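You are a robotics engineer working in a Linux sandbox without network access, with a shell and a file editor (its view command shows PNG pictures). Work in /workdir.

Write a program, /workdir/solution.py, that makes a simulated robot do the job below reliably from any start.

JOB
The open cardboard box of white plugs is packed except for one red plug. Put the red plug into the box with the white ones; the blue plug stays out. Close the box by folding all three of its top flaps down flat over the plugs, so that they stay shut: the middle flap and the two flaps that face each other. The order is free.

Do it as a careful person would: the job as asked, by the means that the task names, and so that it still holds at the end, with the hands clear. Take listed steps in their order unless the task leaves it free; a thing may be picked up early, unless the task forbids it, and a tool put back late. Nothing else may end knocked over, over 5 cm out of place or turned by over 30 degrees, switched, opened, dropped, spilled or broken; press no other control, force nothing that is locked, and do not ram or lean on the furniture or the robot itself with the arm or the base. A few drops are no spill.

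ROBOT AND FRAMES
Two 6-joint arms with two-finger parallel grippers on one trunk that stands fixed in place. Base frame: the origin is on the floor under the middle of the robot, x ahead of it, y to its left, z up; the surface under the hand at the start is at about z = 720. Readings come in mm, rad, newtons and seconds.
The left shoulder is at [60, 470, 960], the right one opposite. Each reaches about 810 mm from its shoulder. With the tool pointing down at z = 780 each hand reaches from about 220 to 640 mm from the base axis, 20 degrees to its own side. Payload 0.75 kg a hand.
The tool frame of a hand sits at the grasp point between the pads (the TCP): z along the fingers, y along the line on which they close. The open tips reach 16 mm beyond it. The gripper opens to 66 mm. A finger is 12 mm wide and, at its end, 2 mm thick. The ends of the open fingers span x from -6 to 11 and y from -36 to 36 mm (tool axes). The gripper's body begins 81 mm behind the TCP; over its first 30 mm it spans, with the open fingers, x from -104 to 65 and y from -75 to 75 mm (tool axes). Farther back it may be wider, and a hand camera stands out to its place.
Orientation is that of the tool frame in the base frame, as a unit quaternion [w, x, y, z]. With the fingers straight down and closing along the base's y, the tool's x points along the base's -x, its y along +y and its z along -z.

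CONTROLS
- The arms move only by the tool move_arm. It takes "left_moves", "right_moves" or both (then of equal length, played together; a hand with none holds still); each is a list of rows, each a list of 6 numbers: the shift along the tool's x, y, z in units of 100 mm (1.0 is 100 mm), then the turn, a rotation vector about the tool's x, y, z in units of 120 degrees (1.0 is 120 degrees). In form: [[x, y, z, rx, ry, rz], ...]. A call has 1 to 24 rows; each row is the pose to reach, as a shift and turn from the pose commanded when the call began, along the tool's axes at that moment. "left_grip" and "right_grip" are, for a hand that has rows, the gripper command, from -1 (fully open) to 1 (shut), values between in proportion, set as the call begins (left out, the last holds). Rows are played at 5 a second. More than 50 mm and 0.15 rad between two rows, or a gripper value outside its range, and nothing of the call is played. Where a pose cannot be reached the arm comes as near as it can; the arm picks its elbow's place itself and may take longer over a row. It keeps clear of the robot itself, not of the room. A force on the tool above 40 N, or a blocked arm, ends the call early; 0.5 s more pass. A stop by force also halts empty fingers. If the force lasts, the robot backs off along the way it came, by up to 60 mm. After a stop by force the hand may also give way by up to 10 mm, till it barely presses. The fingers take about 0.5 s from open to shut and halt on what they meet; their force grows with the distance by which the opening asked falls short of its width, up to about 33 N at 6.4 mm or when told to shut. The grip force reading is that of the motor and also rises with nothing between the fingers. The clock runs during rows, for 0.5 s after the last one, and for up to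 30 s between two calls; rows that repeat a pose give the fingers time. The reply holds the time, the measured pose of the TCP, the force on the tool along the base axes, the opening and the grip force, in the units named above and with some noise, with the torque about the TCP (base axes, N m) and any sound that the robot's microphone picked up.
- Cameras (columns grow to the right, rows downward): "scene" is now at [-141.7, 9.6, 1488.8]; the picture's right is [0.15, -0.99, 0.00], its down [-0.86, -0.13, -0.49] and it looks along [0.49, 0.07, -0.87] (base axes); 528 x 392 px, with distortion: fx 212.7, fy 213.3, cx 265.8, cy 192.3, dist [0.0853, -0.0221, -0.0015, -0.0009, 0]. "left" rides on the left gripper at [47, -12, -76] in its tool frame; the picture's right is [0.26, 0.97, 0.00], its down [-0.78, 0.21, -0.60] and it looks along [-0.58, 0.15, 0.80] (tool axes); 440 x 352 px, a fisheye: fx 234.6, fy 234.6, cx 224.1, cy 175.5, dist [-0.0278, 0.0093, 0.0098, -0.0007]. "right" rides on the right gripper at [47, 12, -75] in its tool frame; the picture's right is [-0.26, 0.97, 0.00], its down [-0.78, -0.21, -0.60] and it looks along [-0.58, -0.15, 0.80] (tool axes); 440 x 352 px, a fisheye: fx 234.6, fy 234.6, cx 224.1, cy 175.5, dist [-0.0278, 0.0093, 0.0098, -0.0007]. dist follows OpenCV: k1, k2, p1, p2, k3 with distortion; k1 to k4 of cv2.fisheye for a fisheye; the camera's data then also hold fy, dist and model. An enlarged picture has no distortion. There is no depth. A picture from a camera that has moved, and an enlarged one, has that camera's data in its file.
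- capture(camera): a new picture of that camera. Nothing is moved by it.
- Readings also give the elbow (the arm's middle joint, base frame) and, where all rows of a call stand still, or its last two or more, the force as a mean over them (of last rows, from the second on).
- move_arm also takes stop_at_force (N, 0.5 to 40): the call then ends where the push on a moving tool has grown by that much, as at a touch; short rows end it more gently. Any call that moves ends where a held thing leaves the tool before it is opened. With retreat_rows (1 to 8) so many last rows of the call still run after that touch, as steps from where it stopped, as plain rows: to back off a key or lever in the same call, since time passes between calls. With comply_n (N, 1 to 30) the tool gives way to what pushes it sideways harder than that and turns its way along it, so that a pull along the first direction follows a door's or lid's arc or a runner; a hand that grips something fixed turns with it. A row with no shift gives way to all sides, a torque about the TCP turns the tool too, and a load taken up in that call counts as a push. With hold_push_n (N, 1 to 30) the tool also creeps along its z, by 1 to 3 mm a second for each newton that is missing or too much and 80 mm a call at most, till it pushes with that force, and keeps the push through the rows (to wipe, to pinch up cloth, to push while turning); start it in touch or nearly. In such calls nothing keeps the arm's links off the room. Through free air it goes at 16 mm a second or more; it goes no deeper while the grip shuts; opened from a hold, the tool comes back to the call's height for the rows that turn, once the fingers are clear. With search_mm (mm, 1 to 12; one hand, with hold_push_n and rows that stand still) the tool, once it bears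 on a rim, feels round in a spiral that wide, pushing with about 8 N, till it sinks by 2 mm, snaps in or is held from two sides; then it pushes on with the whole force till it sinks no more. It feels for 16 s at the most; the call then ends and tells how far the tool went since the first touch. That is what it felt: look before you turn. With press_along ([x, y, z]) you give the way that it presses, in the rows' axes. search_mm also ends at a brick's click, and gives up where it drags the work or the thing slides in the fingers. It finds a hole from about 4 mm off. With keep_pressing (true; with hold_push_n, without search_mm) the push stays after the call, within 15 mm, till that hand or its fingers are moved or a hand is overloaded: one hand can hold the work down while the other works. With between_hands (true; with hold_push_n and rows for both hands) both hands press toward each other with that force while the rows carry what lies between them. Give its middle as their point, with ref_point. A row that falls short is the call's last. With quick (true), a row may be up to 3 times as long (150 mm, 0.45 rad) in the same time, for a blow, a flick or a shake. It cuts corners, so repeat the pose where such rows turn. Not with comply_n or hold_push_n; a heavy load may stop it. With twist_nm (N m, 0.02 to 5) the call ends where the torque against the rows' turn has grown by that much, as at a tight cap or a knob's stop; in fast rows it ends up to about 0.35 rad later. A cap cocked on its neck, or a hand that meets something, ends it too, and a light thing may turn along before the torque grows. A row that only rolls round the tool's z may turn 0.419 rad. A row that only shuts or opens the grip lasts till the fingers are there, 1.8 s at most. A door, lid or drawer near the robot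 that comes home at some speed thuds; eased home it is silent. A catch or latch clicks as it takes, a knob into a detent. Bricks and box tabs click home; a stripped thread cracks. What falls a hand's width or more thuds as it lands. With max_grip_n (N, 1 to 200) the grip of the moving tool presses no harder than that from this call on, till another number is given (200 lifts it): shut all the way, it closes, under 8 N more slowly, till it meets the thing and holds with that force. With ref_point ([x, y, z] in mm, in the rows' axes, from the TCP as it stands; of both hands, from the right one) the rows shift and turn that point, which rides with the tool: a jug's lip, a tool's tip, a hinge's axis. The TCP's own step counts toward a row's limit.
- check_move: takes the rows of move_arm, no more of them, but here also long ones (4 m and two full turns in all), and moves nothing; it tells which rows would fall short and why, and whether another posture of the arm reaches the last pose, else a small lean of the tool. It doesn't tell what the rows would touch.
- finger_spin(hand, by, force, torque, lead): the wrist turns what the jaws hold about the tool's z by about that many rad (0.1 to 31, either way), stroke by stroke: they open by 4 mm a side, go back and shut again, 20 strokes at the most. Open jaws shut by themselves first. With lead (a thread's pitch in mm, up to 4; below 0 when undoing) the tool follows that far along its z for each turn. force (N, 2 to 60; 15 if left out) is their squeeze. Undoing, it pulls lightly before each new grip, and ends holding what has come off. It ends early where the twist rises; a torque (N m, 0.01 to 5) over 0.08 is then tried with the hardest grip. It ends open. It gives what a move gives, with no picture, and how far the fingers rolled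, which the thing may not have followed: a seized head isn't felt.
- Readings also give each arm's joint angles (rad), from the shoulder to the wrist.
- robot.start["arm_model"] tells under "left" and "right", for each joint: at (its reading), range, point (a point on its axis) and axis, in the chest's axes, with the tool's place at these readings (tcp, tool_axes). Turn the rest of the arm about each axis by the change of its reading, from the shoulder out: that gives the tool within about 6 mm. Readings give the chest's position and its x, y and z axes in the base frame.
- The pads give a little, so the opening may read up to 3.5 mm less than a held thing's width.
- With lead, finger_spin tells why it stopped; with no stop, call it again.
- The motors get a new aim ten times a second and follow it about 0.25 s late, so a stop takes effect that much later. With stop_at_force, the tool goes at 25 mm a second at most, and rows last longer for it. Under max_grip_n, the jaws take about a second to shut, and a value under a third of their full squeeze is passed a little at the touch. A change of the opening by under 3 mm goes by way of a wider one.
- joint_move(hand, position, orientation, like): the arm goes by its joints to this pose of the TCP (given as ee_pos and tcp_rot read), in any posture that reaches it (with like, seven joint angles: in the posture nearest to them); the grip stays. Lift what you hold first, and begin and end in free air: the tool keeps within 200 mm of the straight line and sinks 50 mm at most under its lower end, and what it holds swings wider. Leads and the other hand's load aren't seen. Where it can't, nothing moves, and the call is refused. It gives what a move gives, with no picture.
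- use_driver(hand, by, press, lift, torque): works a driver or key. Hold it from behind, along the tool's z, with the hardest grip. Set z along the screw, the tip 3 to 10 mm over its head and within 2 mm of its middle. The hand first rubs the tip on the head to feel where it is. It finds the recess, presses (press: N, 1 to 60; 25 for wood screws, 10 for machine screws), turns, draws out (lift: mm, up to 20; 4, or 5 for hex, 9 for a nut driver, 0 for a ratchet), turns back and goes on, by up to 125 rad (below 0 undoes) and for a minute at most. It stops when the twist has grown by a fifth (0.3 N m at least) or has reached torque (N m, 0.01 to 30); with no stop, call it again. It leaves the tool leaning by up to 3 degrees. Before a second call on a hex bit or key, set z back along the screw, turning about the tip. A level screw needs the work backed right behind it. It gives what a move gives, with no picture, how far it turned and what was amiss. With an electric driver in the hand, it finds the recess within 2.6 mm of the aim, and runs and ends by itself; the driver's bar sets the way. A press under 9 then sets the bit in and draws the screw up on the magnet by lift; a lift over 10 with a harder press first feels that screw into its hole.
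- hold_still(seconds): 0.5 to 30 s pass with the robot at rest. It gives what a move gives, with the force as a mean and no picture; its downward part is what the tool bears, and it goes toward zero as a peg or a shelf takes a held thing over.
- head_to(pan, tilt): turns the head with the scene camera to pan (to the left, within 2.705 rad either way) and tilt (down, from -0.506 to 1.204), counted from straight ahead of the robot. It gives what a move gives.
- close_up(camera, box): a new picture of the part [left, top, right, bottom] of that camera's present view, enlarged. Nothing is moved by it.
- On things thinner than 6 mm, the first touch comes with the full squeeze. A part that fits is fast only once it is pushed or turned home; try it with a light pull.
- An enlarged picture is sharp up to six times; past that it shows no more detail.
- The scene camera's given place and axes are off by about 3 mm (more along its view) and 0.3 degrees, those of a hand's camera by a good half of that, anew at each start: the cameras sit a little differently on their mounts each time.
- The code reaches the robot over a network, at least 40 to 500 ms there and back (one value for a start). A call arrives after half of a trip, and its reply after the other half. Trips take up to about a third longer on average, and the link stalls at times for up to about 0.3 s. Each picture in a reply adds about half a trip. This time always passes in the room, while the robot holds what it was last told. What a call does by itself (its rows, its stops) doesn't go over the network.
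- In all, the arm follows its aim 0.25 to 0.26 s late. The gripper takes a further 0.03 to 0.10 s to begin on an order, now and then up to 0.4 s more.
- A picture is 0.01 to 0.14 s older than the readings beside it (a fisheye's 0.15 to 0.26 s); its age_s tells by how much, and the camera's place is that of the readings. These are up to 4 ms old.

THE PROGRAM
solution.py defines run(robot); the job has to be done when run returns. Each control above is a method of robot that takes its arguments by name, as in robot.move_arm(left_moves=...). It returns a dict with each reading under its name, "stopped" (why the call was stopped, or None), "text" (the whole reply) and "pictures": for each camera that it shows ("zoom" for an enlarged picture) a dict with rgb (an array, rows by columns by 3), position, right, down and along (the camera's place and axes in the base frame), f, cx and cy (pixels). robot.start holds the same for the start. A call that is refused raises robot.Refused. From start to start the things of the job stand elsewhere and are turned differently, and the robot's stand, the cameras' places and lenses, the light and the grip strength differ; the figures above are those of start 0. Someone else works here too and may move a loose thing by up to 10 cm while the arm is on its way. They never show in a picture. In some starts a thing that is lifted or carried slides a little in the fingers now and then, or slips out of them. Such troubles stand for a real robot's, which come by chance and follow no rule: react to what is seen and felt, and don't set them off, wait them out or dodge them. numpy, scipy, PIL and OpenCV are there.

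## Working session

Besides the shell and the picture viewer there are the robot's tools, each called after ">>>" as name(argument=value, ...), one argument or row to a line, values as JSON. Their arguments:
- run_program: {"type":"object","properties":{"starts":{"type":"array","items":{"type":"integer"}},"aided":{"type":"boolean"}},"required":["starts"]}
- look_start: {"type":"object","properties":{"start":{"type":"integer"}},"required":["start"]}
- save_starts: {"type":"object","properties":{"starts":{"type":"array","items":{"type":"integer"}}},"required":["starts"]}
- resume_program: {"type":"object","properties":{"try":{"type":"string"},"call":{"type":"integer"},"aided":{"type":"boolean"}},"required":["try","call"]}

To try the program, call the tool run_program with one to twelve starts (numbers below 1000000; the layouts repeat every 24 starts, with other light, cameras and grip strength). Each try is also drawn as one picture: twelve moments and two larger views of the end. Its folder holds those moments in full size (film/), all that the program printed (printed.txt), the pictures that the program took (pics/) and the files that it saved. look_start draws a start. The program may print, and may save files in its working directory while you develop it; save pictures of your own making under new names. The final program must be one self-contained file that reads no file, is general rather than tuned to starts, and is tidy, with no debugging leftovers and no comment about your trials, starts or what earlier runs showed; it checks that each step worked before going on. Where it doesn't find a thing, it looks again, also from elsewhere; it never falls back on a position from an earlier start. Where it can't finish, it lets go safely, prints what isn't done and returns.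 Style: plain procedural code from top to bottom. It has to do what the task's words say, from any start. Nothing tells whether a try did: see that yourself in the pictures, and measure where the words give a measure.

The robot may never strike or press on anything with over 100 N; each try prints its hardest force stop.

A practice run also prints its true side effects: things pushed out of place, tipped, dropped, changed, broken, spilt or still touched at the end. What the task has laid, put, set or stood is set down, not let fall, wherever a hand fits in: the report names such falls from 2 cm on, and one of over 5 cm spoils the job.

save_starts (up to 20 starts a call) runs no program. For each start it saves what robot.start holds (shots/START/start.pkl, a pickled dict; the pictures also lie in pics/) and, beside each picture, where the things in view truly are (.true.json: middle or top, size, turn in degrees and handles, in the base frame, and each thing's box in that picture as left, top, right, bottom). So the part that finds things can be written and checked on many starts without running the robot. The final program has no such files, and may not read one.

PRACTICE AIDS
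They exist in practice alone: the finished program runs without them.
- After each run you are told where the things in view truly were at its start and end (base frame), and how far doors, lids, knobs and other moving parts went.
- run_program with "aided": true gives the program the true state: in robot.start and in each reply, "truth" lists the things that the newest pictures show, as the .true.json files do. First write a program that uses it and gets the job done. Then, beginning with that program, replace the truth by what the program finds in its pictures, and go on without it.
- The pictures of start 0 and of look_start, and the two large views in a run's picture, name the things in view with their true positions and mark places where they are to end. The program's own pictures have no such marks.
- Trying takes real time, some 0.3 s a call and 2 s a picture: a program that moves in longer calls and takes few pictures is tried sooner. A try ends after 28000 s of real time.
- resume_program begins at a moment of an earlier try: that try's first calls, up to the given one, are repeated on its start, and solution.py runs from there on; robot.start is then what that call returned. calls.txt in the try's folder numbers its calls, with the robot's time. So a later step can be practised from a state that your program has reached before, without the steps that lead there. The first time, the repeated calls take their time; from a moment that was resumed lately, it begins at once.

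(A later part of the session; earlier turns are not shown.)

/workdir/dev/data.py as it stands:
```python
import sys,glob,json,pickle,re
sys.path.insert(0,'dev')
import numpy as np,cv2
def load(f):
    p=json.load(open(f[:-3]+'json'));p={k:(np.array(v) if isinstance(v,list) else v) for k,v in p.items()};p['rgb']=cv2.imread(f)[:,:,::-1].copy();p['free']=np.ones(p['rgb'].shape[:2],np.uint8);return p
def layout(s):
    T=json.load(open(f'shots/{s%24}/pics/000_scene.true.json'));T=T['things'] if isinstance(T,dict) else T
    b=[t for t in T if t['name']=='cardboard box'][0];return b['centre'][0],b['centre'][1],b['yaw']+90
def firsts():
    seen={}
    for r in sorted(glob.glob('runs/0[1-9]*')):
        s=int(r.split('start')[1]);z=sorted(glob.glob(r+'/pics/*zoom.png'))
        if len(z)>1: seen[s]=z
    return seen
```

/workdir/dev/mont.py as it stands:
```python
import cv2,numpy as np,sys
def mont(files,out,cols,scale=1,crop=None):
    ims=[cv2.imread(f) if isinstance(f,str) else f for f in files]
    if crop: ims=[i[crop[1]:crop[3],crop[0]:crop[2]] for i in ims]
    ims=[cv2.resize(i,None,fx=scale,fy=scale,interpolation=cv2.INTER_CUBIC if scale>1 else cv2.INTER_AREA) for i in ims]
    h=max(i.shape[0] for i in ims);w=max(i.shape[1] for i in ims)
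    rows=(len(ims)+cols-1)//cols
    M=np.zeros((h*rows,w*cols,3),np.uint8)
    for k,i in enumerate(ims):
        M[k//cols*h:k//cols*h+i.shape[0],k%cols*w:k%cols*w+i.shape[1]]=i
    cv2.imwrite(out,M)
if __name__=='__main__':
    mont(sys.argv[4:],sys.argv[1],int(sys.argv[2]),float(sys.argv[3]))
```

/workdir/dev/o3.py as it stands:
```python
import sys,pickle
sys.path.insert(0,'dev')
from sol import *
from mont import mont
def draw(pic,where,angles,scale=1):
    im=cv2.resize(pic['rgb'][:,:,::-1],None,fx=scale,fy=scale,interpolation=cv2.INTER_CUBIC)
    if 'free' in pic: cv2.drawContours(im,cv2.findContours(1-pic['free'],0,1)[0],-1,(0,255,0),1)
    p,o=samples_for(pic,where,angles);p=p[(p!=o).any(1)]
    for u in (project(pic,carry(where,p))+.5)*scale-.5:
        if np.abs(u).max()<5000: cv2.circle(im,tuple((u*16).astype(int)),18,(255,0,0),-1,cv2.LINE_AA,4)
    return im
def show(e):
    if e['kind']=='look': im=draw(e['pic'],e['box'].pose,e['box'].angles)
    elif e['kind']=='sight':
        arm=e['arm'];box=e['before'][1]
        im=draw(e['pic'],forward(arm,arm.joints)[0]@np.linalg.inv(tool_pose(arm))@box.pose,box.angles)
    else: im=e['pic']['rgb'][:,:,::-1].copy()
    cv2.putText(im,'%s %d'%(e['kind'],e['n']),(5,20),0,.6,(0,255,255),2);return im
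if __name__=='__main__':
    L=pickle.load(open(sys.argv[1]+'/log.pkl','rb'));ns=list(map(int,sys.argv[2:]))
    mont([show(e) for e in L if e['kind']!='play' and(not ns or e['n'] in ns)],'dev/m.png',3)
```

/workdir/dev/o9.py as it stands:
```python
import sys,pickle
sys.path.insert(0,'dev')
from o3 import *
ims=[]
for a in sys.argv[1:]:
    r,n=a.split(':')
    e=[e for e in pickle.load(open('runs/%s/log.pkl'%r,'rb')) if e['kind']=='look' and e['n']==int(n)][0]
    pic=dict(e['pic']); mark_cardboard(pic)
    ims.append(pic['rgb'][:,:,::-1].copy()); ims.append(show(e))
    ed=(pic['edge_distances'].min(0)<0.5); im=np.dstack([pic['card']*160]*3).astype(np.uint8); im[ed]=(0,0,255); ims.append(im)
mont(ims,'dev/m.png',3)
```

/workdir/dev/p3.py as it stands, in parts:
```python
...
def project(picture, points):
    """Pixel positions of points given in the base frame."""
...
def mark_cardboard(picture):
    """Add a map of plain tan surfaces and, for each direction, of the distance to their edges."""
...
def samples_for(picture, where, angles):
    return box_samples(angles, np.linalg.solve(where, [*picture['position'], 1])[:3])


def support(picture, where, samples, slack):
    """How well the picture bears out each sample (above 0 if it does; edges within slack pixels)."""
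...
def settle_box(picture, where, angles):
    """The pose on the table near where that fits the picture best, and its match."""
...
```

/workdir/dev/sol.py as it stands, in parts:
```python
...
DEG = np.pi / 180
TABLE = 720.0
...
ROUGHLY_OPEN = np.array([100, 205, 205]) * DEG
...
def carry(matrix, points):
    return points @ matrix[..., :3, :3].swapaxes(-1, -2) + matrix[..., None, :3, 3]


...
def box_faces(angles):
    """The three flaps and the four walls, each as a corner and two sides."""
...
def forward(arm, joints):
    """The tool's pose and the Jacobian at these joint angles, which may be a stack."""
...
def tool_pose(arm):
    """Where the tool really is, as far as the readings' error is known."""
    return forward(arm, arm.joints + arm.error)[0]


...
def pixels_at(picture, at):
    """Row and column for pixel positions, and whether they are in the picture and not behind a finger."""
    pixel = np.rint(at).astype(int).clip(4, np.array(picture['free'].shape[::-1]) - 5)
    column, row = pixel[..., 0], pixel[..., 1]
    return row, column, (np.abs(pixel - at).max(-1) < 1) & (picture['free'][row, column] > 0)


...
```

View /workdir/dev/m.png

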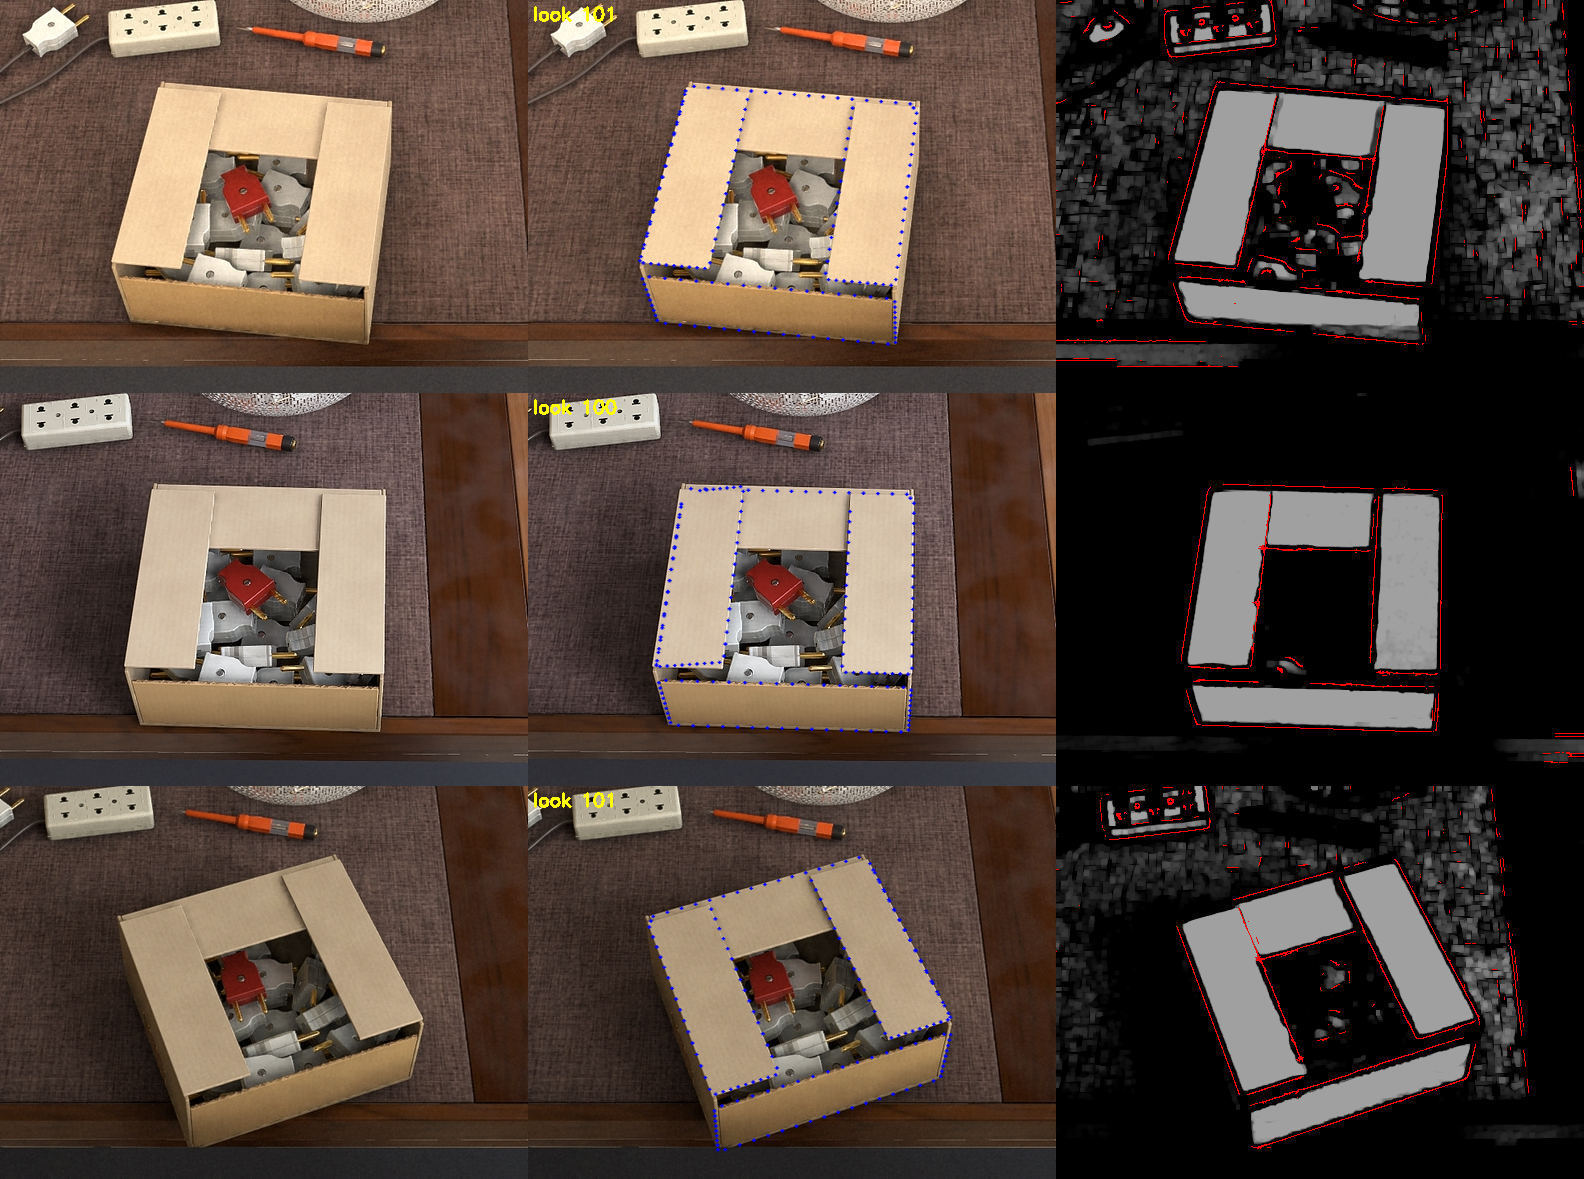

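```bash
cd /workdir && cat > dev/o10.py <<'E'
import sys,pickle
sys.path.insert(0,'dev')
from o3 import *
np.set_printoptions(precision=1,suppress=True,linewidth=250)
ims=[]
for a in sys.argv[1:]:
    r,n=a.split(':')
    e=[e for e in pickle.load(open('runs/%s/log.pkl'%r,'rb')) if e['kind']=='look' and e['n']==int(n)][0]
    pic=dict(e['pic']); mark_cardboard(pic)
    b=e['before'][0]; 
    where=settle_box(pic,b.pose,np.zeros(3))[0]
    print(a,where[:2,3],b.angles/DEG)
    for k in range(3):
        print(k,np.array([support(pic,where,samples_for(pic,where,np.eye(3)[k]*t*DEG),2.5).sum() for t in range(0,70,5)]))
    s=samples_for(pic,where,np.zeros(3)); w=support(pic,where,s,2.5)
    sc=2
    im=cv2.resize(pic['rgb'][:,:,::-1],None,fx=sc,fy=sc,interpolation=cv2.INTER_CUBIC)
    ed=cv2.resize((pic['edge_distances'].min(0)<0.5).astype(np.uint8),None,fx=sc,fy=sc,interpolation=cv2.INTER_NEAREST)>0
    im[ed]=im[ed]//2+np.array([127,0,0],np.uint8)
    for u,v in zip((project(pic,carry(where,s[0]))+.5)*sc-.5,w):
        cv2.circle(im,tuple((u*16).astype(int)),36,(0,int(np.clip(128+v*400,0,255)),int(np.clip(128-v*400,0,255))),-1,cv2.LINE_AA,4)
    ims.append(im[120:740,180:860])
mont(ims,'dev/m.png',2)
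E
python3 dev/o10.py 014_start11235:101 014_start20002:100 014_start20007:101 014_start20001:99
```

```text
014_start11235:101 [343.1  85.7] [0. 0. 0.]
0 [46.8 31.  28.6 29.1 24.8 33.9 34.2 34.6 33.1 47.3 40.9 40.9 40.9  4.1]
1 [46.8 42.7 35.2 30.7 25.4 24.4 24.4 24.1 23.4 23.3 25.1 18.2 15.5 28. ]
2 [46.8 45.5 44.5 46.  48.1 46.8 37.5 29.8 27.5 27.3 27.3 26.7 26.5 26.1]
014_start20002:100 [333.3  54.5] [0. 0. 0.]
0 [45.6 33.  28.1 29.  29.2 39.5 33.7 35.4 37.2 52.3 45.4 45.4 45.4  1.2]
1 [45.6 43.6 38.5 29.1 24.6 23.7 24.5 24.5 24.7 23.2 23.8 24.6 17.9 14.7]
2 [45.6 44.8 45.5 47.  48.5 43.3 36.  31.8 31.  30.1 30.2 29.4 29.  29.4]
014_start20007:101 [331.3 -15. ] [0. 0. 0.]
0 [60.2 45.5 43.3 43.2 37.  47.7 47.6 42.8 43.9 37.2 65.2 57.2 57.2 16.6]
1 [60.2 57.  56.3 54.8 56.7 55.8 51.3 44.1 41.2 39.7 39.5 39.4 39.4 37.9]
2 [60.2 56.  47.1 42.2 40.1 39.4 39.6 39.2 37.4 37.4 36.1 35.2 40.7 40.2]
014_start20001:99 [329.4  67.6] [0. 0. 0.]
0 [58.8 44.1 41.2 41.2 35.2 44.7 45.5 45.8 48.1 45.5 58.8 51.8 51.8 14.6]
1 [58.8 53.1 45.8 43.1 41.4 40.2 38.2 38.  38.1 36.5 34.  28.  40.7 36.8]
2 [58.8 55.1 52.4 51.9 48.  50.4 50.5 45.9 38.4 35.5 35.  35.1 35.1 34.7]
```

View /workdir/dev/m.png

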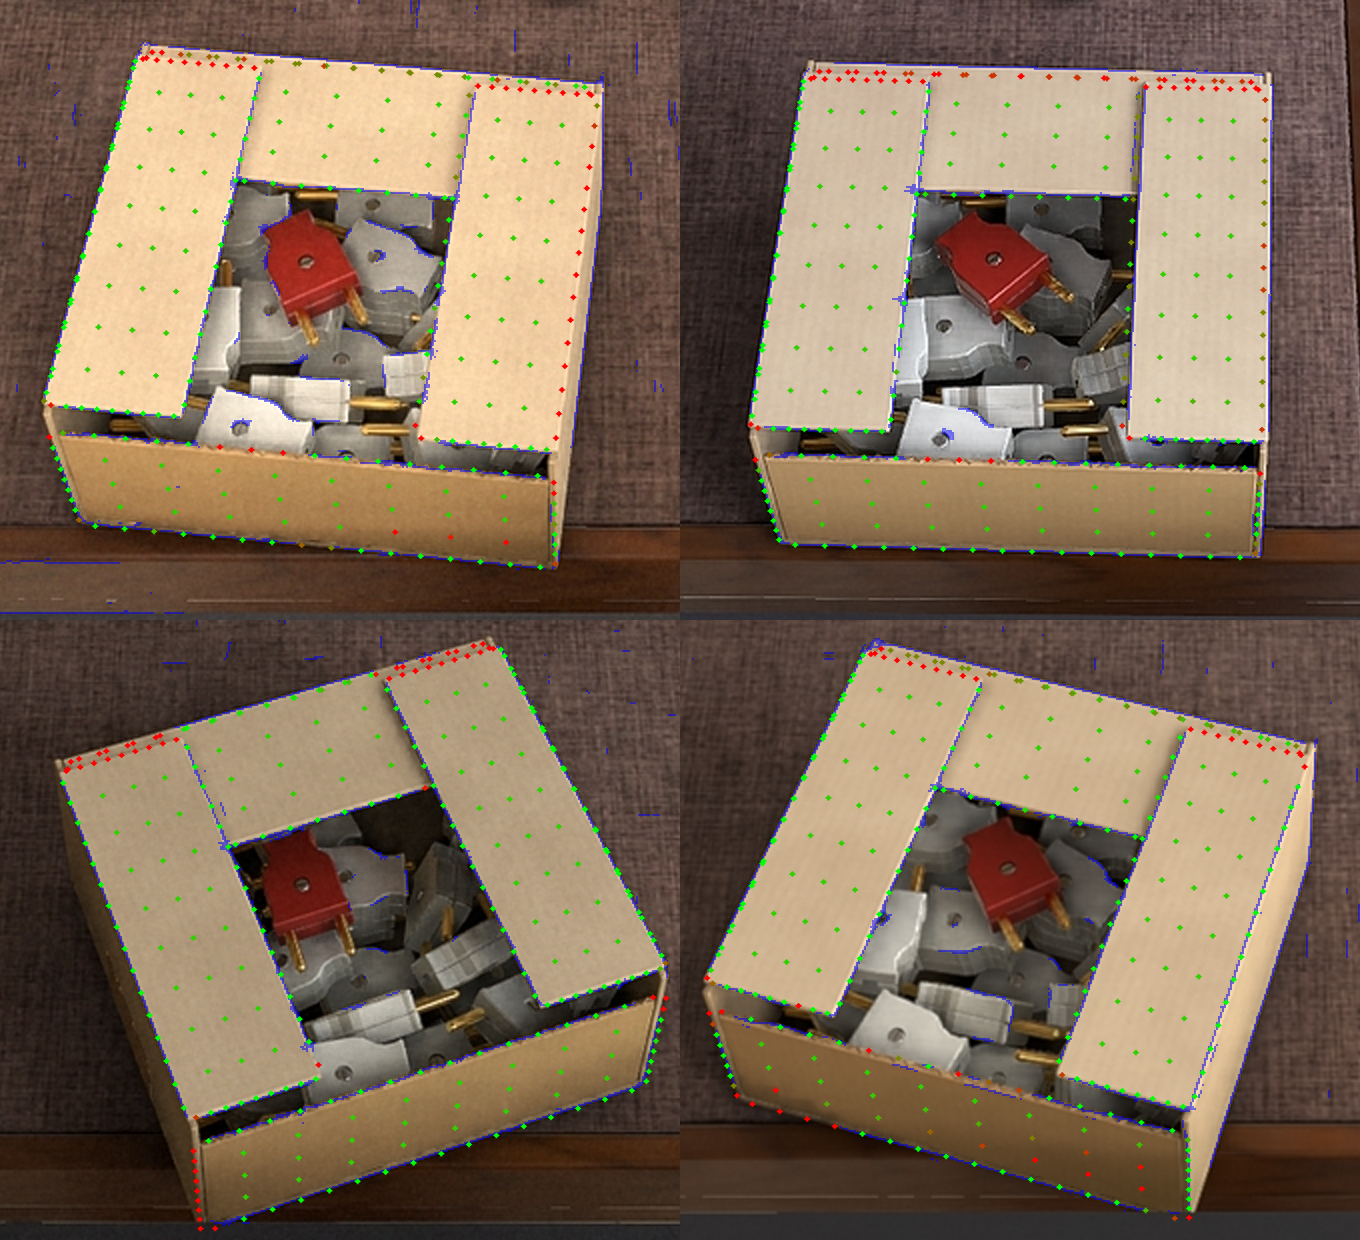

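```bash
cd /workdir && cat > dev/b4.py <<'E'
import sys,pickle,glob
sys.path.insert(0,'dev')
import sol
from sol import *
np.set_printoptions(precision=0,suppress=True,linewidth=250)
def region(picture, where, angles, grow=5, fine=True, thr=0.5):
    eye = np.linalg.solve(where, [*picture['position'], 1])[:3]
    tan = cv2.dilate(picture['card'], np.ones((grow, grow))) - thr
    def cover(guess):
        drawn = np.zeros(tan.shape, np.uint8)
        for number, (corner, a, b) in enumerate(box_faces(guess)):
            if number < 3 or (eye - corner) @ (corner + a / 2 - TABLE * Z) > 0:
                outline = project(picture, carry(where, corner + np.array([0 * a, a, a + b, b])))
                cv2.fillConvexPoly(drawn, np.rint(16 * outline).astype(np.int32), 1, shift=4)
        return tan[drawn > 0].sum()
    def merit(guess): return support(picture, where, samples_for(picture, where, guess), 1.5).sum()
    for which in np.eye(3):
        angles = max((angles + (a - which @ angles) * which for a in np.arange(0, 231, 2) * DEG), key=cover)
        if fine: angles = max((np.maximum(angles + c * which, 0) for c in np.arange(-4, 5) * DEG), key=merit)
    return angles
def data(pat):
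    for r in sorted(glob.glob('runs/%s_*'%pat)):
        try: L=pickle.load(open(r+'/log.pkl','rb'))
        except Exception: continue
        done=np.zeros(3,bool)
        for e in L:
            if e['kind']=='look' and e['box'].pose is not None:
                b=e['before'][0]; done|=b.angles==0
                T=e['truth']
                true=np.where(done,0,[100,204,212])
                if T and 'left box flap' in T and 'back box flap' in T: true=np.array([T[n+' box flap']['now'] for n in('back','left','right')])
                if done.all() and (b.angles[1:]>0).any(): continue
                yield r,e,true
                if done.all(): break
if __name__=='__main__':
    V={'old':measure_flaps,'g5':lambda *a:region(*a,5,False),'g7':lambda *a:region(*a,7,False),'g9':lambda *a:region(*a,9,False),'g7f':lambda *a:region(*a,7,True)}
    E={k:[] for k in V};TT=[];N=[]
    for r,e,true in data(sys.argv[1]):
        pic=dict(e['pic']);mark_cardboard(pic)
        a0=np.where(true==0,0,ROUGHLY_OPEN)
        where=settle_box(pic,e['box'].pose,a0)[0]
        TT.append(true);N.append(r[5:]+':%d'%e['n'])
        for k,f in V.items(): E[k].append(f(pic,where,a0)/DEG-true)
    TT=np.array(TT)
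    for k in V:
        e=np.array(E[k]);print(k,len(e))
        for j in range(3):
            for m,name in((TT[:,j]<1,'shut'),(TT[:,j]>1,'open')): print('  ',j,name,np.percentile(e[m,j],[0,5,50,95,100]),[N[i] for i in np.nonzero(m&(np.abs(e[:,j])>10))[0]][:4])
E
export OMP_NUM_THREADS=1; time python3 dev/b4.py "01[234]"
```

```text
old 173
   0 shut [ 0.  0.  0. 48. 50.] ['012_start57:101', '012_start58:101', '012_start60:77', '012_start66:95']
   0 open [1. 1. 3. 7. 8.] []
   1 shut [0. 0. 0. 1. 2.] []
   1 open [-3. -2. -1.  1.  2.] []
   2 shut [0. 0. 0. 2. 7.] []
   2 open [-126.   -7.   -1.    1.    2.] ['013_start2026:6']
g5 173
   0 shut [0. 0. 2. 4. 4.] []
   0 open [-4. -2.  0. 82. 88.] ['012_start52:6', '012_start52:46', '012_start69:6', '012_start69:32']
   1 shut [0. 0. 0. 6. 6.] []
   1 open [ 2.  2.  4.  8. 10.] []
   2 shut [ 0.  0.  3. 23. 28.] ['012_start69:147', '013_start6007:101', '013_start7777:94', '013_start8123:96']
   2 open [-124.   -4.    0.    4.    4.] ['013_start2026:6', '013_start2026:12', '013_start2026:50', '013_start2026:70']
g7 173
   0 shut [0. 0. 0. 2. 4.] []
   0 open [-2. -2.  0.  4.  4.] []
   1 shut [0. 0. 0. 2. 4.] []
   1 open [-0. -0.  2.  5.  6.] []
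   2 shut [ 0.  0.  0. 19. 24.] ['012_start69:147', '013_start6007:101', '014_start20002:100']
   2 open [-124.   -7.   -1.    2.    2.] ['013_start2026:6', '013_start2026:12', '013_start2026:50', '013_start2026:70']
g9 173
   0 shut [0. 0. 0. 0. 2.] []
   0 open [0. 0. 2. 6. 6.] []
   1 shut [0. 0. 0. 0. 0.] []
   1 open [-2. -1.  0.  4.  4.] []
   2 shut [ 0.  0.  0.  7. 22.] ['014_start20002:100']
   2 open [-124.   -9.   -2.    0.    2.] ['013_start2026:6', '013_start2026:12', '013_start2026:50', '013_start2026:70']
g7f 173
   0 shut [0. 0. 0. 0. 2.] []
   0 open [1. 1. 3. 7. 8.] []
   1 shut [0. 0. 0. 1. 2.] []
   1 open [-3. -2. -1.  1.  2.] []
   2 shut [ 0.  0.  0. 15. 20.] ['012_start69:147', '013_start6007:101', '014_start20002:100']
   2 open [-127.   -7.   -2.    1.    2.] ['013_start2026:6', '013_start2026:12', '013_start2026:50', '013_start2026:70']
real	4m9.325s
user	4m10.426s
sys	0m4.686s
```

```bash
cd /workdir && grep LOOK runs/013_start2026/trace.txt; python3 dev/o9.py 013_start2026:6 012_start69:147 013_start6007:101
```

```text
[6 t6] LOOK True match 0.72 [335.   51.6] -1.5 [102. 203.  86.] 
[12 t23] LOOK True match 0.67 [334.9  51.4] -1.5 [102. 203. 213.] 
[50 t84] LOOK True match 0.67 [335.1  51.7] -1.4 [102. 203. 213.] 
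[70 t123] LOOK True match 0.63 [336.2  51. ] -1.8 [  0. 203. 213.] 
[89 t161] LOOK True match 0.59 [336.4  50.6] -1.9 [  0.   0. 213.] 
[106 t197] LOOK True match 0.63 [336.5  52.1] -1.8 [0. 0. 0.] 
```

View /workdir/dev/m.png

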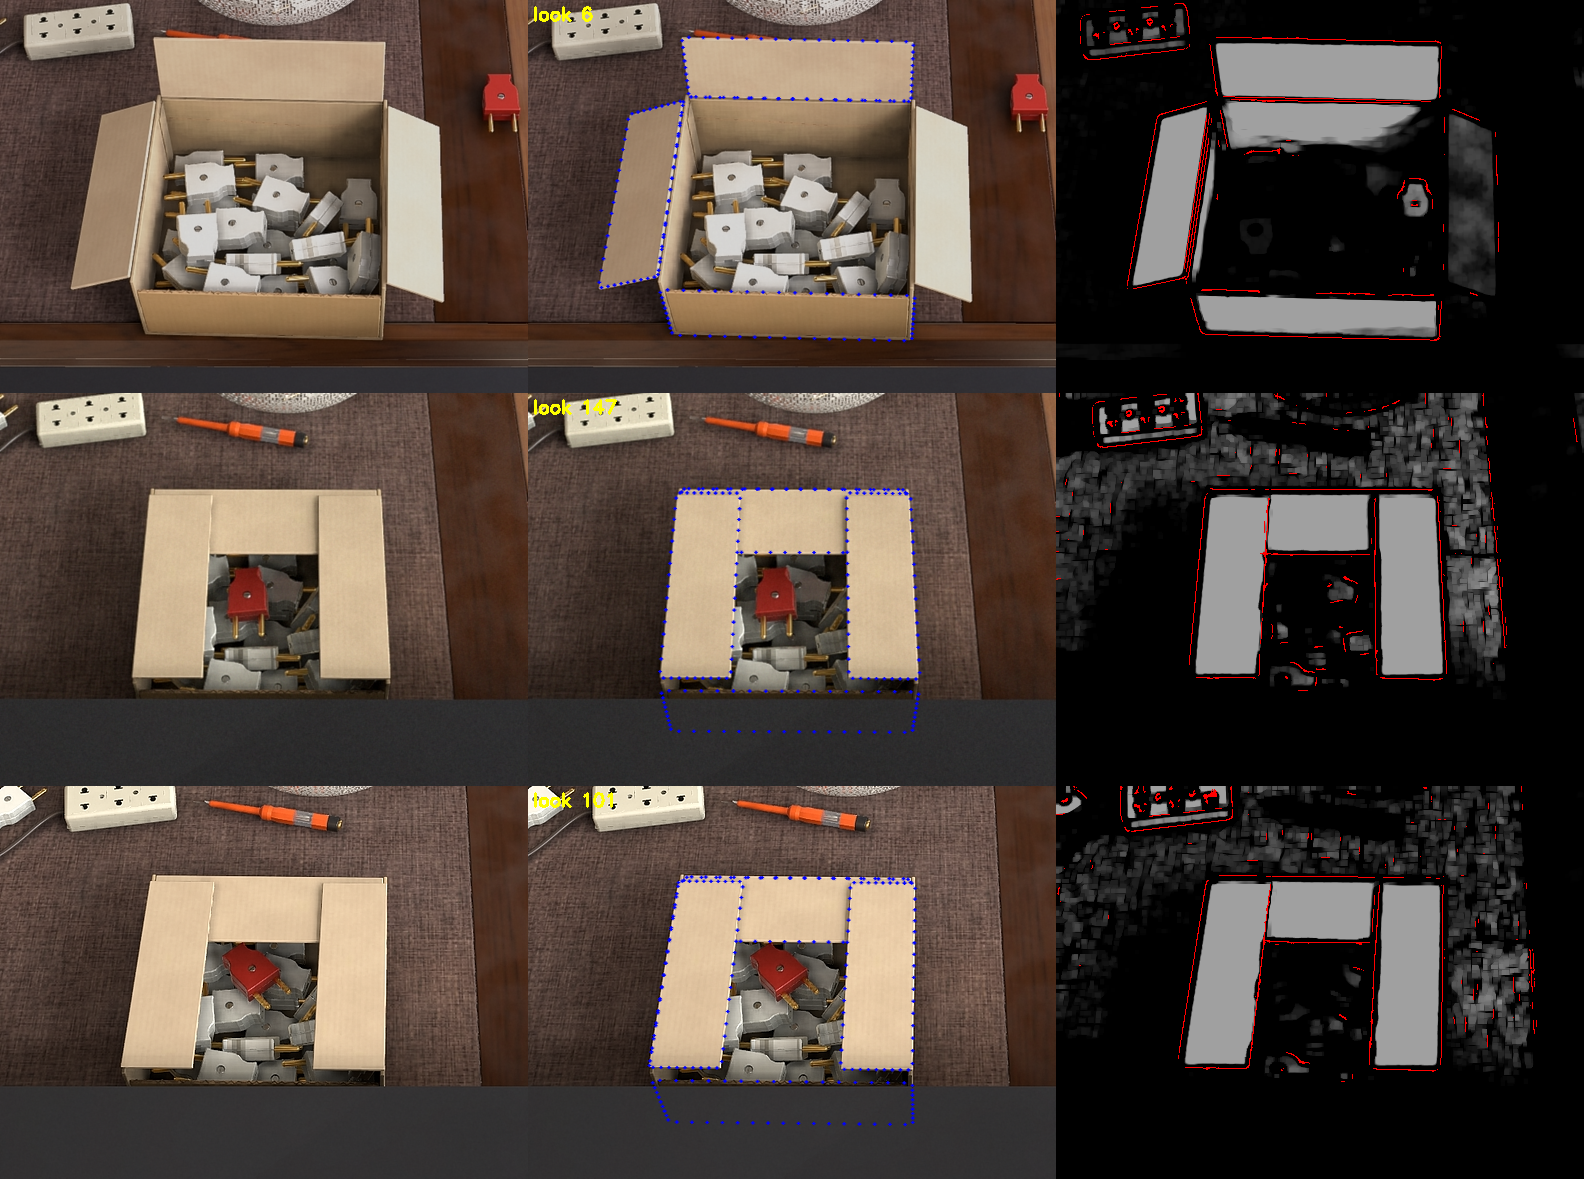

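```bash
cd /workdir && cat > dev/col2.py <<'E'
import sys,pickle,glob
sys.path.insert(0,'dev')
from sol import *
np.set_printoptions(precision=2,suppress=True,linewidth=250)
def col(pic,pts):
    rgb=cv2.GaussianBlur(pic['rgb'].astype(np.float32),(0,0),1)+5
    p=np.rint(project(pic,pts)).astype(int);ok=(p>=0).all(1)&(p[:,0]<rgb.shape[1])&(p[:,1]<rgb.shape[0]);p=p[ok]
    return rgb[p[:,1],p[:,0]]
f=lambda c:'%3d %5.2f %5.2f'%(c[1],np.log(c[0]/c[1]),np.log(c[1]/c[2]))
rows=[]
for r in sorted(glob.glob('runs/01[234]_*')):
    L=[e for e in pickle.load(open(r+'/log.pkl','rb')) if e['kind']=='look' and e['box'].pose is not None]
    if not L: continue
    e=L[0];pic=e['pic'];w=e['box'].pose
    F=box_faces(np.array([100,204,212])*DEG)
    out=[]
    for c,a,b in F[:3]:
        out.append(np.median(col(pic,carry(w,np.array([c+a*u+b*v for u in np.linspace(.2,.8,7) for v in(.3,.5,.7)]))),0))
    W=col(pic,carry(w,np.array([(x,y,765) for x in range(-50,40,2) for y in range(-55,55,2)])));W=W[W[:,1]>np.percentile(W[:,1],80)];W=np.median(W,0)
    M=np.median(col(pic,carry(w,np.array([(x,y,720) for x in range(-50,80,4) for y in range(165,190,4)]))),0)
    rgb=cv2.GaussianBlur(pic['rgb'].astype(np.float32),(0,0),1)+5;g=rgb[...,1];br=(g>0.6*np.percentile(g,98))&(rgb.max(2)<250)
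    ref=np.percentile(np.log(g/rgb[...,2])[br],[2,5,10])
    print('%-16s'%r[5:],'|'.join(map(f,out)),'| W',f(W),'| M',f(M),ref)
E
python3 dev/col2.py
```

```text
012_start50      157  0.10  0.20|138  0.11  0.21|244 -0.00  0.08 | W 236 -0.04  0.01 | M  55  0.18  0.07 [-0.01 -0.    0.01]
012_start52      192  0.11  0.18|165  0.12  0.19|234  0.06  0.13 | W 240 -0.00  0.03 | M  68  0.20  0.07 [0.02 0.02 0.03]
012_start53      173  0.20  0.26|158  0.20  0.27|223  0.11  0.18 | W 232  0.05  0.08 | M  65  0.29  0.15 [0.07 0.07 0.08]
012_start55      190  0.14  0.19|156  0.17  0.22|216  0.07  0.13 | W 227  0.01  0.03 | M  59  0.25  0.08 [0.02 0.03 0.04]
012_start57      166  0.18  0.25|156  0.18  0.24|207  0.14  0.18 | W 220  0.05  0.07 | M  61  0.27  0.12 [0.05 0.06 0.07]
012_start58      187  0.16  0.22|137  0.17  0.26|234  0.07  0.15 | W 235  0.03  0.06 | M  47  0.28  0.13 [0.04 0.06 0.06]
012_start60      166  0.18  0.26|121  0.21  0.28|185  0.16  0.21 | W 204  0.06  0.10 | M  52  0.32  0.21 [0.09 0.09 0.1 ]
012_start61      188  0.12  0.19|166  0.13  0.22|246  0.05  0.13 | W 256 -0.01  0.03 | M  62  0.22  0.09 [0.01 0.02 0.03]
012_start63      192  0.13  0.21|137  0.16  0.26|199  0.13  0.21 | W 224  0.03  0.09 | M  49  0.26  0.09 [0.07 0.08 0.09]
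012_start65      159  0.19  0.23|150  0.19  0.22|202  0.15  0.15 | W 213  0.06  0.05 | M  59  0.28  0.09 [0.03 0.04 0.04]
012_start66      186  0.17  0.24|151  0.21  0.30|185  0.16  0.22 | W 217  0.06  0.12 | M  63  0.35  0.20 [0.1  0.11 0.12]
012_start69      186  0.13  0.22|136  0.16  0.26|233  0.10  0.18 | W 227  0.02  0.08 | M  45  0.26  0.15 [0.06 0.07 0.07]
013_start10011   159  0.15  0.22|144  0.15  0.23|181  0.12  0.16 | W 203  0.02  0.06 | M  57  0.24  0.09 [0.04 0.05 0.05]
013_start1009    164  0.18  0.23|137  0.20  0.28|185  0.15  0.19 | W 202  0.07  0.09 | M  53  0.29  0.13 [0.07 0.08 0.08]
013_start12468   179  0.15  0.21|173  0.16  0.22|184  0.12  0.17 | W 233  0.03  0.06 | M  71  0.28  0.10 [0.05 0.05 0.06]
013_start2026    177  0.14  0.18|137  0.18  0.20|213  0.02  0.08 | W 212  0.02  0.02 | M  51  0.28  0.09 [0.01 0.02 0.03]
013_start3013    198  0.16  0.24|166  0.19  0.27|248  0.04  0.14 | W 254  0.02  0.05 | M  64  0.27  0.14 [0.05 0.06 0.08]
013_start4441    195  0.09  0.19|175  0.12  0.21|177  0.09  0.16 | W 235 -0.02  0.05 | M  72  0.20  0.09 [0.04 0.04 0.05]
013_start5150    181  0.15  0.20|163  0.16  0.22|196  0.12  0.16 | W 224  0.03  0.06 | M  65  0.24  0.09 [0.04 0.04 0.05]
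013_start6007    206  0.14  0.21|155  0.17  0.25|246  0.05  0.16 | W 244  0.03  0.07 | M  53  0.26  0.14 [0.05 0.06 0.07]
013_start7777    163  0.17  0.27|132  0.19  0.31|186  0.14  0.22 | W 204  0.05  0.11 | M  53  0.28  0.16 [0.1  0.1  0.11]
013_start8123    232  0.11  0.19|187  0.15  0.21|259 -0.00  0.00 | W 259  0.00  0.00 | M  64  0.24  0.10 [0.02 0.03 0.04]
013_start9034    177  0.22  0.26|159  0.22  0.26|199  0.19  0.19 | W 223  0.09  0.09 | M  63  0.32  0.14 [0.08 0.09 0.09]
014_start11235   200  0.18  0.25|175  0.18  0.26|212  0.14  0.21 | W 244  0.04  0.09 | M  73  0.28  0.14 [0.09 0.09 0.1 ]
014_start20000   191  0.15  0.19|147  0.19  0.24|243  0.05  0.12 | W 238  0.03  0.05 | M  53  0.29  0.13 [0.03 0.04 0.05]
014_start20001   146  0.18  0.27|138  0.17  0.26|235  0.10  0.19 | W 220  0.03  0.08 | M  52  0.27  0.14 [0.06 0.07 0.07]
014_start20002   181  0.13  0.16|136  0.15  0.19|235  0.03  0.07 | W 237 -0.00 -0.00 | M  50  0.23  0.05 [-0.01 -0.    0.  ]
014_start20003   168  0.13  0.18|127  0.14  0.22|213  0.07  0.14 | W 211  0.00  0.04 | M  44  0.24  0.09 [0.02 0.02 0.03]
014_start20004   191  0.17  0.20|151  0.21  0.27|207  0.13  0.17 | W 226  0.06  0.07 | M  64  0.30  0.15 [0.05 0.06 0.07]
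014_start20005   142  0.15  0.22|116  0.18  0.22|195  0.11  0.16 | W 193  0.03  0.05 | M  42  0.26  0.11 [0.03 0.04 0.04]
014_start20006   167  0.13  0.17|140  0.14  0.21|188  0.11  0.13 | W 209  0.01  0.04 | M  55  0.23  0.07 [0.01 0.02 0.03]
014_start20007   192  0.13  0.21|134  0.17  0.28|209  0.10  0.18 | W 216  0.03  0.08 | M  49  0.26  0.18 [0.06 0.07 0.08]
014_start20008   156  0.16  0.22|120  0.18  0.27|166  0.14  0.19 | W 186  0.05  0.09 | M  48  0.30  0.20 [0.07 0.08 0.09]
014_start20009   145  0.14  0.20|129  0.15  0.23|209  0.07  0.13 | W 205  0.00  0.03 | M  45  0.24  0.09 [0.01 0.02 0.02]
014_start20010   164  0.15  0.17|147  0.18  0.22|173  0.13  0.14 | W 208  0.04  0.04 | M  59  0.33  0.08 [0.02 0.03 0.04]
```

```bash
cd /workdir && cat > dev/col3.py <<'E'
import sys,pickle,glob
sys.path.insert(0,'dev')
from sol import *
np.set_printoptions(precision=2,suppress=True,linewidth=250)
R=[]
for r in sorted(glob.glob('runs/01[234]_*')):
    casts={}
    for e in pickle.load(open(r+'/log.pkl','rb')):
        if e['kind']=='sight':
            arm=e['arm'];box=e['before'][1]
            if (arm.error==e['before'][0].error).all(): continue
            w=forward(arm,arm.joints)[0]@np.linalg.inv(tool_pose(arm))@box.pose;side=arm.side
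        elif e['kind']=='look' and e['box'].pose is not None: box=e['box'];w=box.pose;side='head'
        else: continue
        pic=dict(e['pic']); pic.setdefault('free',np.ones(pic['rgb'].shape[:2],np.uint8))
        rgb=cv2.GaussianBlur(pic['rgb'].astype(np.float32),(0,0),1)+5;g=rgb[...,1];top=np.percentile(g,98);br=(g>0.6*top)&(rgb.max(2)<250)
        cast=np.percentile(np.log(g/rgb[...,2])[br],5); casts.setdefault(side,[]).append(cast)
        p,o=samples_for(pic,w,box.angles);p=p[(p==o).all(1)]
        row,col,ok=pixels_at(pic,project(pic,carry(w,p)));c=rgb[row[ok],col[ok]]
        for q in c: R.append([side=='head',cast,q[1],q[1]/top,np.log(q[0]/q[1]),np.log(q[1]/q[2])])
    print(r[5:],{k:np.percentile(v,[0,50,100]) for k,v in casts.items()})
R=np.array(R);np.save('dev/colR.npy',R)
for h in 1,0:
    A=R[R[:,0]==h];print('head' if h else 'hand',len(A))
    for lo,hi in (0,60),(60,100),(100,150),(150,200),(200,215),(215,230),(230,245),(245,270):
        B=A[(A[:,2]>=lo)&(A[:,2]<hi)]
        if len(B): print('  g',lo,hi,len(B),'gb',np.percentile(B[:,5],[1,3,10,50]),'rel',np.percentile(B[:,5]-B[:,1].clip(0,.09),[1,3,10,50]),'rg',np.percentile(B[:,4],[50,90,97,99]))
E
python3 dev/col3.py | sed 's/array//g'
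```

```text
012_start50 {'head': ([-0., -0.,  0.]), 'right': ([-0.05,  0.01,  0.01]), 'left': ([-0.02,  0.02,  0.05])}
012_start52 {'head': ([0.02, 0.02, 0.02]), 'right': ([-0.06, -0.  ,  0.  ]), 'left': ([-0.06, -0.01, -0.  ])}
012_start53 {'head': ([0.07, 0.07, 0.08]), 'right': ([-0.01,  0.07,  0.08]), 'left': ([0.04, 0.05, 0.06])}
012_start55 {'head': ([0.02, 0.03, 0.03]), 'right': ([-0.06,  0.01,  0.02]), 'left': ([-0.05, -0.02, -0.  ])}
012_start57 {'head': ([0.06, 0.06, 0.06]), 'right': ([-0.08,  0.02,  0.03]), 'left': ([-0.  ,  0.  ,  0.02])}
012_start58 {'head': ([0.05, 0.06, 0.07]), 'right': ([-0.02,  0.05,  0.06]), 'left': ([-0.02,  0.02,  0.04])}
012_start60 {'head': ([0.09, 0.09, 0.09]), 'right': ([0.08, 0.09, 0.09]), 'left': ([0.02, 0.05, 0.07])}
012_start61 {'head': ([0.02, 0.02, 0.03]), 'right': ([-0.03,  0.04,  0.05]), 'left': ([-0.03, -0.01, -0.  ])}
012_start63 {'head': ([0.08, 0.08, 0.09]), 'right': ([0.02, 0.05, 0.06]), 'left': ([0.01, 0.02, 0.03])}
012_start65 {'head': ([0.03, 0.03, 0.04]), 'right': ([-0.08,  0.02,  0.03]), 'left': ([0.02, 0.03, 0.05])}
012_start66 {'head': ([0.1 , 0.11, 0.11]), 'right': ([0.07, 0.09, 0.09]), 'left': ([-0.02,  0.  ,  0.06])}
012_start69 {'head': ([0.06, 0.07, 0.08]), 'right': ([-0.05,  0.01,  0.02]), 'left': ([-0.05, -0.02, -0.01])}
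013_start10011 {'head': ([0.04, 0.04, 0.05]), 'right': ([0.03, 0.03, 0.04]), 'left': ([-0.  ,  0.02,  0.05])}
013_start1009 {'head': ([0.07, 0.08, 0.08]), 'right': ([0.05, 0.05, 0.06]), 'left': ([-0.01,  0.04,  0.05])}
013_start11235 {}
013_start12468 {'head': ([0.05, 0.05, 0.05]), 'right': ([0.02, 0.03, 0.04]), 'left': ([0.01, 0.02, 0.04])}
013_start2026 {'head': ([0.02, 0.02, 0.03]), 'right': ([-0.08,  0.03,  0.03]), 'left': ([-0.07, -0.02, -0.  ])}
013_start3013 {'head': ([0.05, 0.06, 0.06]), 'right': ([-0.07,  0.02,  0.03]), 'left': ([-0.02, -0.01, -0.  ])}
013_start4441 {'head': ([0.04, 0.04, 0.05]), 'right': ([0.07, 0.07, 0.09]), 'left': ([0.05, 0.06, 0.08])}
013_start5150 {'head': ([0.04, 0.04, 0.04]), 'right': ([-0.04,  0.02,  0.02]), 'left': ([-0.04, -0.02,  0.02])}
013_start6007 {'head': ([0.06, 0.06, 0.07]), 'right': ([-0.02, -0.02, -0.01]), 'left': ([-0.03, -0.03,  0.01])}
013_start7777 {'head': ([0.1 , 0.1 , 0.11]), 'right': ([0.09, 0.09, 0.11]), 'left': ([0.04, 0.08, 0.09])}
013_start8123 {'head': ([0.02, 0.03, 0.03]), 'right': ([-0.04,  0.03,  0.03]), 'left': ([-0.04, -0.03,  0.  ])}
013_start9034 {'head': ([0.08, 0.09, 0.09]), 'right': ([-0.05,  0.03,  0.03]), 'left': ([0.02, 0.03, 0.06])}
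014_start11235 {'head': ([0.08, 0.09, 0.09]), 'right': ([-0.05,  0.03,  0.05]), 'left': ([0.04, 0.06, 0.09])}
014_start20000 {'head': ([0.04, 0.04, 0.04]), 'right': ([-0.04,  0.01,  0.01]), 'left': ([-0.05, -0.03, -0.01])}
014_start20001 {'head': ([0.06, 0.07, 0.08]), 'right': ([-0.02,  0.04,  0.05]), 'left': ([-0.04, -0.03,  0.04])}
014_start20002 {'head': ([-0.01, -0.  ,  0.  ]), 'right': ([-0.06, -0.02, -0.01]), 'left': ([-0.1 , -0.04, -0.03])}
014_start20003 {'head': ([0.02, 0.02, 0.02]), 'right': ([0.02, 0.02, 0.03]), 'left': ([-0.02,  0.01,  0.05])}
014_start20004 {'head': ([0.06, 0.06, 0.06]), 'right': ([0.01, 0.01, 0.02]), 'left': ([-0.07, -0.01,  0.  ])}
014_start20005 {'head': ([0.03, 0.04, 0.04]), 'right': ([-0.07,  0.04,  0.05]), 'left': ([-0.02,  0.01,  0.03])}
014_start20006 {'head': ([0.02, 0.02, 0.02]), 'right': ([0.04, 0.04, 0.06]), 'left': ([-0.01,  0.  ,  0.05])}
014_start20007 {'head': ([0.06, 0.08, 0.08]), 'right': ([-0.04,  0.05,  0.05]), 'left': ([-0.01,  0.01,  0.04])}
014_start20008 {'head': ([0.07, 0.08, 0.08]), 'right': ([0.03, 0.07, 0.08]), 'left': ([-0.02,  0.01,  0.07])}
014_start20009 {'head': ([0.01, 0.02, 0.02]), 'right': ([-0.05,  0.02,  0.03]), 'left': ([-0.04, -0.04, -0.02])}
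014_start20010 {'head': ([0.03, 0.03, 0.03]), 'right': ([-0.05, -0.01, -0.01]), 'left': ([-0.07, -0.04,  0.  ])}
head 18314
  g 0 60 457 gb [-0.09 -0.08 -0.07 -0.02] rel [-0.11 -0.11 -0.1  -0.08] rg [0.02 0.04 0.04 0.05]
  g 60 100 873 gb [-0.06 -0.06 -0.05  0.41] rel [-0.09 -0.08 -0.07  0.37] rg [0.26 0.3  0.31 0.33]
  g 100 150 4795 gb [0.19 0.21 0.22 0.38] rel [0.17 0.18 0.19 0.34] rg [0.23 0.29 0.31 0.32]
  g 150 200 8119 gb [0.13 0.14 0.15 0.2 ] rel [0.11 0.11 0.12 0.14] rg [0.14 0.19 0.23 0.25]
  g 200 215 2017 gb [0.08 0.09 0.13 0.18] rel [0.06 0.07 0.11 0.13] rg [0.13 0.16 0.18 0.19]
  g 215 230 906 gb [0.11 0.12 0.13 0.18] rel [0.09 0.09 0.1  0.13] rg [0.11 0.15 0.15 0.16]
  g 230 245 621 gb [0.06 0.06 0.08 0.14] rel [0.06 0.06 0.08 0.1 ] rg [0.07 0.1  0.11 0.12]
  g 245 270 526 gb [-0.   -0.    0.    0.13] rel [-0.03 -0.03 -0.02  0.08] rg [0.03 0.05 0.05 0.06]
hand 27637
  g 0 60 1802 gb [-0.07 -0.03  0.01  0.1 ] rel [-0.08 -0.05 -0.01  0.07] rg [0.13 0.3  0.49 0.96]
  g 60 100 1930 gb [-0.08 -0.06 -0.    0.21] rel [-0.08 -0.06 -0.02  0.18] rg [0.19 0.28 0.35 0.86]
  g 100 150 3767 gb [0.06 0.14 0.16 0.24] rel [0.05 0.12 0.15 0.22] rg [0.17 0.26 0.28 0.29]
  g 150 200 11312 gb [0.09 0.13 0.16 0.2 ] rel [0.09 0.12 0.14 0.18] rg [0.15 0.19 0.22 0.26]
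  g 200 215 3360 gb [0.08 0.09 0.14 0.19] rel [0.07 0.09 0.13 0.15] rg [0.13 0.19 0.19 0.2 ]
  g 215 230 2379 gb [0.03 0.08 0.13 0.18] rel [0.03 0.07 0.12 0.14] rg [0.11 0.14 0.16 0.18]
  g 230 245 1592 gb [0.04 0.05 0.09 0.17] rel [0.02 0.04 0.08 0.14] rg [0.07 0.11 0.12 0.12]
  g 245 270 1495 gb [-0.  -0.   0.   0.1] rel [-0.05 -0.03 -0.    0.08] rg [0.   0.04 0.05 0.06]
```

```bash
cd /workdir && cat dev/b1.py dev/variants.txt dev/b3.py | cut -c1-220
```

```text
import sys,types; sys.path.insert(0,'dev')
from data import *
from multiprocessing import Pool
from itertools import product
src=open('dev/sol.py').read()
V=eval(open('dev/variants.txt').read())
mods=[]
for v in V:
    s=src
    for a,b in v:
        assert a in s,a
        s=s.replace(a,b)
    m=types.ModuleType('m');exec(s,m.__dict__);mods.append(m)
def aug(p,k,seed):
    g=np.random.default_rng(seed);rgb=p['rgb'].astype(float)
    if k==1: rgb=rgb*1.2*np.array([1.04,1,.95])
    if k==2: rgb=cv2.GaussianBlur(rgb*.7*np.array([.97,1,1.05]),(0,0),.8)+g.normal(0,3,rgb.shape)
    return {**p,'rgb':rgb.clip(0,255).astype(np.uint8)}
def one(job):
    s,f,k=job;out=[]
    for m in mods:
        p=aug(load(f),k,s);x,y,a=layout(s);m.mark_cardboard(p)
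        spots=np.array(list(product(range(170,560,14),range(-260,300,14),[0])));good=bad=-9
        for t in np.arange(0,360,15):
            turn=t*m.DEG*m.Z
            samples=[q[::2] for q in m.samples_for(p,m.pose(turn,350*m.X),m.ROUGHLY_OPEN)]
            sc=m.support(p,m.pose(turn,spots),samples,5).mean(1);sc=(sc+.25)*len(samples[0])**.5/10
            d=np.hypot(spots[:,0]-x,spots[:,1]-y);da=abs((t-a+180)%360-180)
            near=(d<25)&(da<12);far=(d>50)|(da>25)
            if near.any(): good=max(good,sc[near].max())
            bad=max(bad,sc[far].max())
        w,mt=m.settle_box(p,m.pose(a*m.DEG*m.Z,(x,y,0)),m.ROUGHLY_OPEN)
        out.append((good-bad,good,mt))
    return s,k,out
if __name__=='__main__':
    J=[(s,z[0],k) for s,z in firsts().items() for k in eval(sys.argv[1])]
    with Pool(2) as P: R=P.map(one,J)
    A=np.array([r[2] for r in R]);np.set_printoptions(precision=3,suppress=True,linewidth=200)
    for i in range(len(V)):
        o=np.argsort(A[:,i,0])
        print(i,'gap pct',np.percentile(A[:,i,0],[0,5,20,50]),'match',np.percentile(A[:,i,2],[0,5,50]),'worst',[(R[j][0],R[j][1],round(A[j,i,0],2).item()) for j in o[:5]])
[[]]
import sys,glob,pickle,copy,types
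sys.path.insert(0,'dev')
import numpy as np
from multiprocessing import Pool
def mod(f,v=()):
    s=open(f).read()
    for a,b in v:
        assert a in s,a
        s=s.replace(a,b)
    m=types.ModuleType('m');exec(s,m.__dict__)
    def fb(*a,f0=m.fit_box,**k):
        o=f0(*a,**k);M.append(o[2]);return o
    m.fit_box=fb;return m
M=[]
mods=[mod('dev/sol_old.py')]+[mod('dev/sol.py',v) for v in eval(open('dev/variants.txt').read())]
class R:
    def __init__(s,p): s.p=p
    def capture(s,camera): return {'pictures':{camera:s.p}}
def one(job):
    r,k,e=job;out=[]
    for m in mods:
        arm,box=copy.deepcopy(e['before']);t0=m.tool_pose(arm);M.clear();ok=m.sight_box(R(e['pic']),arm,box)
        out.append([max(M),min(M),*(m.tool_pose(arm)-t0)[:3,3]])
    return out
if __name__=='__main__':
    J=[]
    for r in sorted(glob.glob('runs/%s*/log.pkl'%sys.argv[1])):
        S=[e for e in pickle.load(open(r,'rb')) if e['kind']=='sight']
        J+=[(r,k,e) for k,e in enumerate(S[:int(sys.argv[2])])]
    with Pool(2) as p: A=np.array(p.map(one,J))
    np.set_printoptions(precision=2,suppress=True,linewidth=200)
    for i in range(len(mods)): print(i,'match',np.percentile(A[:,i,0],[0,5,10,25,50]),'unstable',(A[:,i,0]-A[:,i,1]>.04).sum(),'of',len(A))
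    for j,a in zip(J,A):
        if np.ptp(a[:,0])>.05 or np.ptp(a[:,2:],axis=0).max()>3: print(j[0][9:-8],j[2]['n'],j[1],' | '.join('%.2f %.2f %s'%(x[0],x[1],np.rint(x[2:]).astype(int)) for x in a))
```

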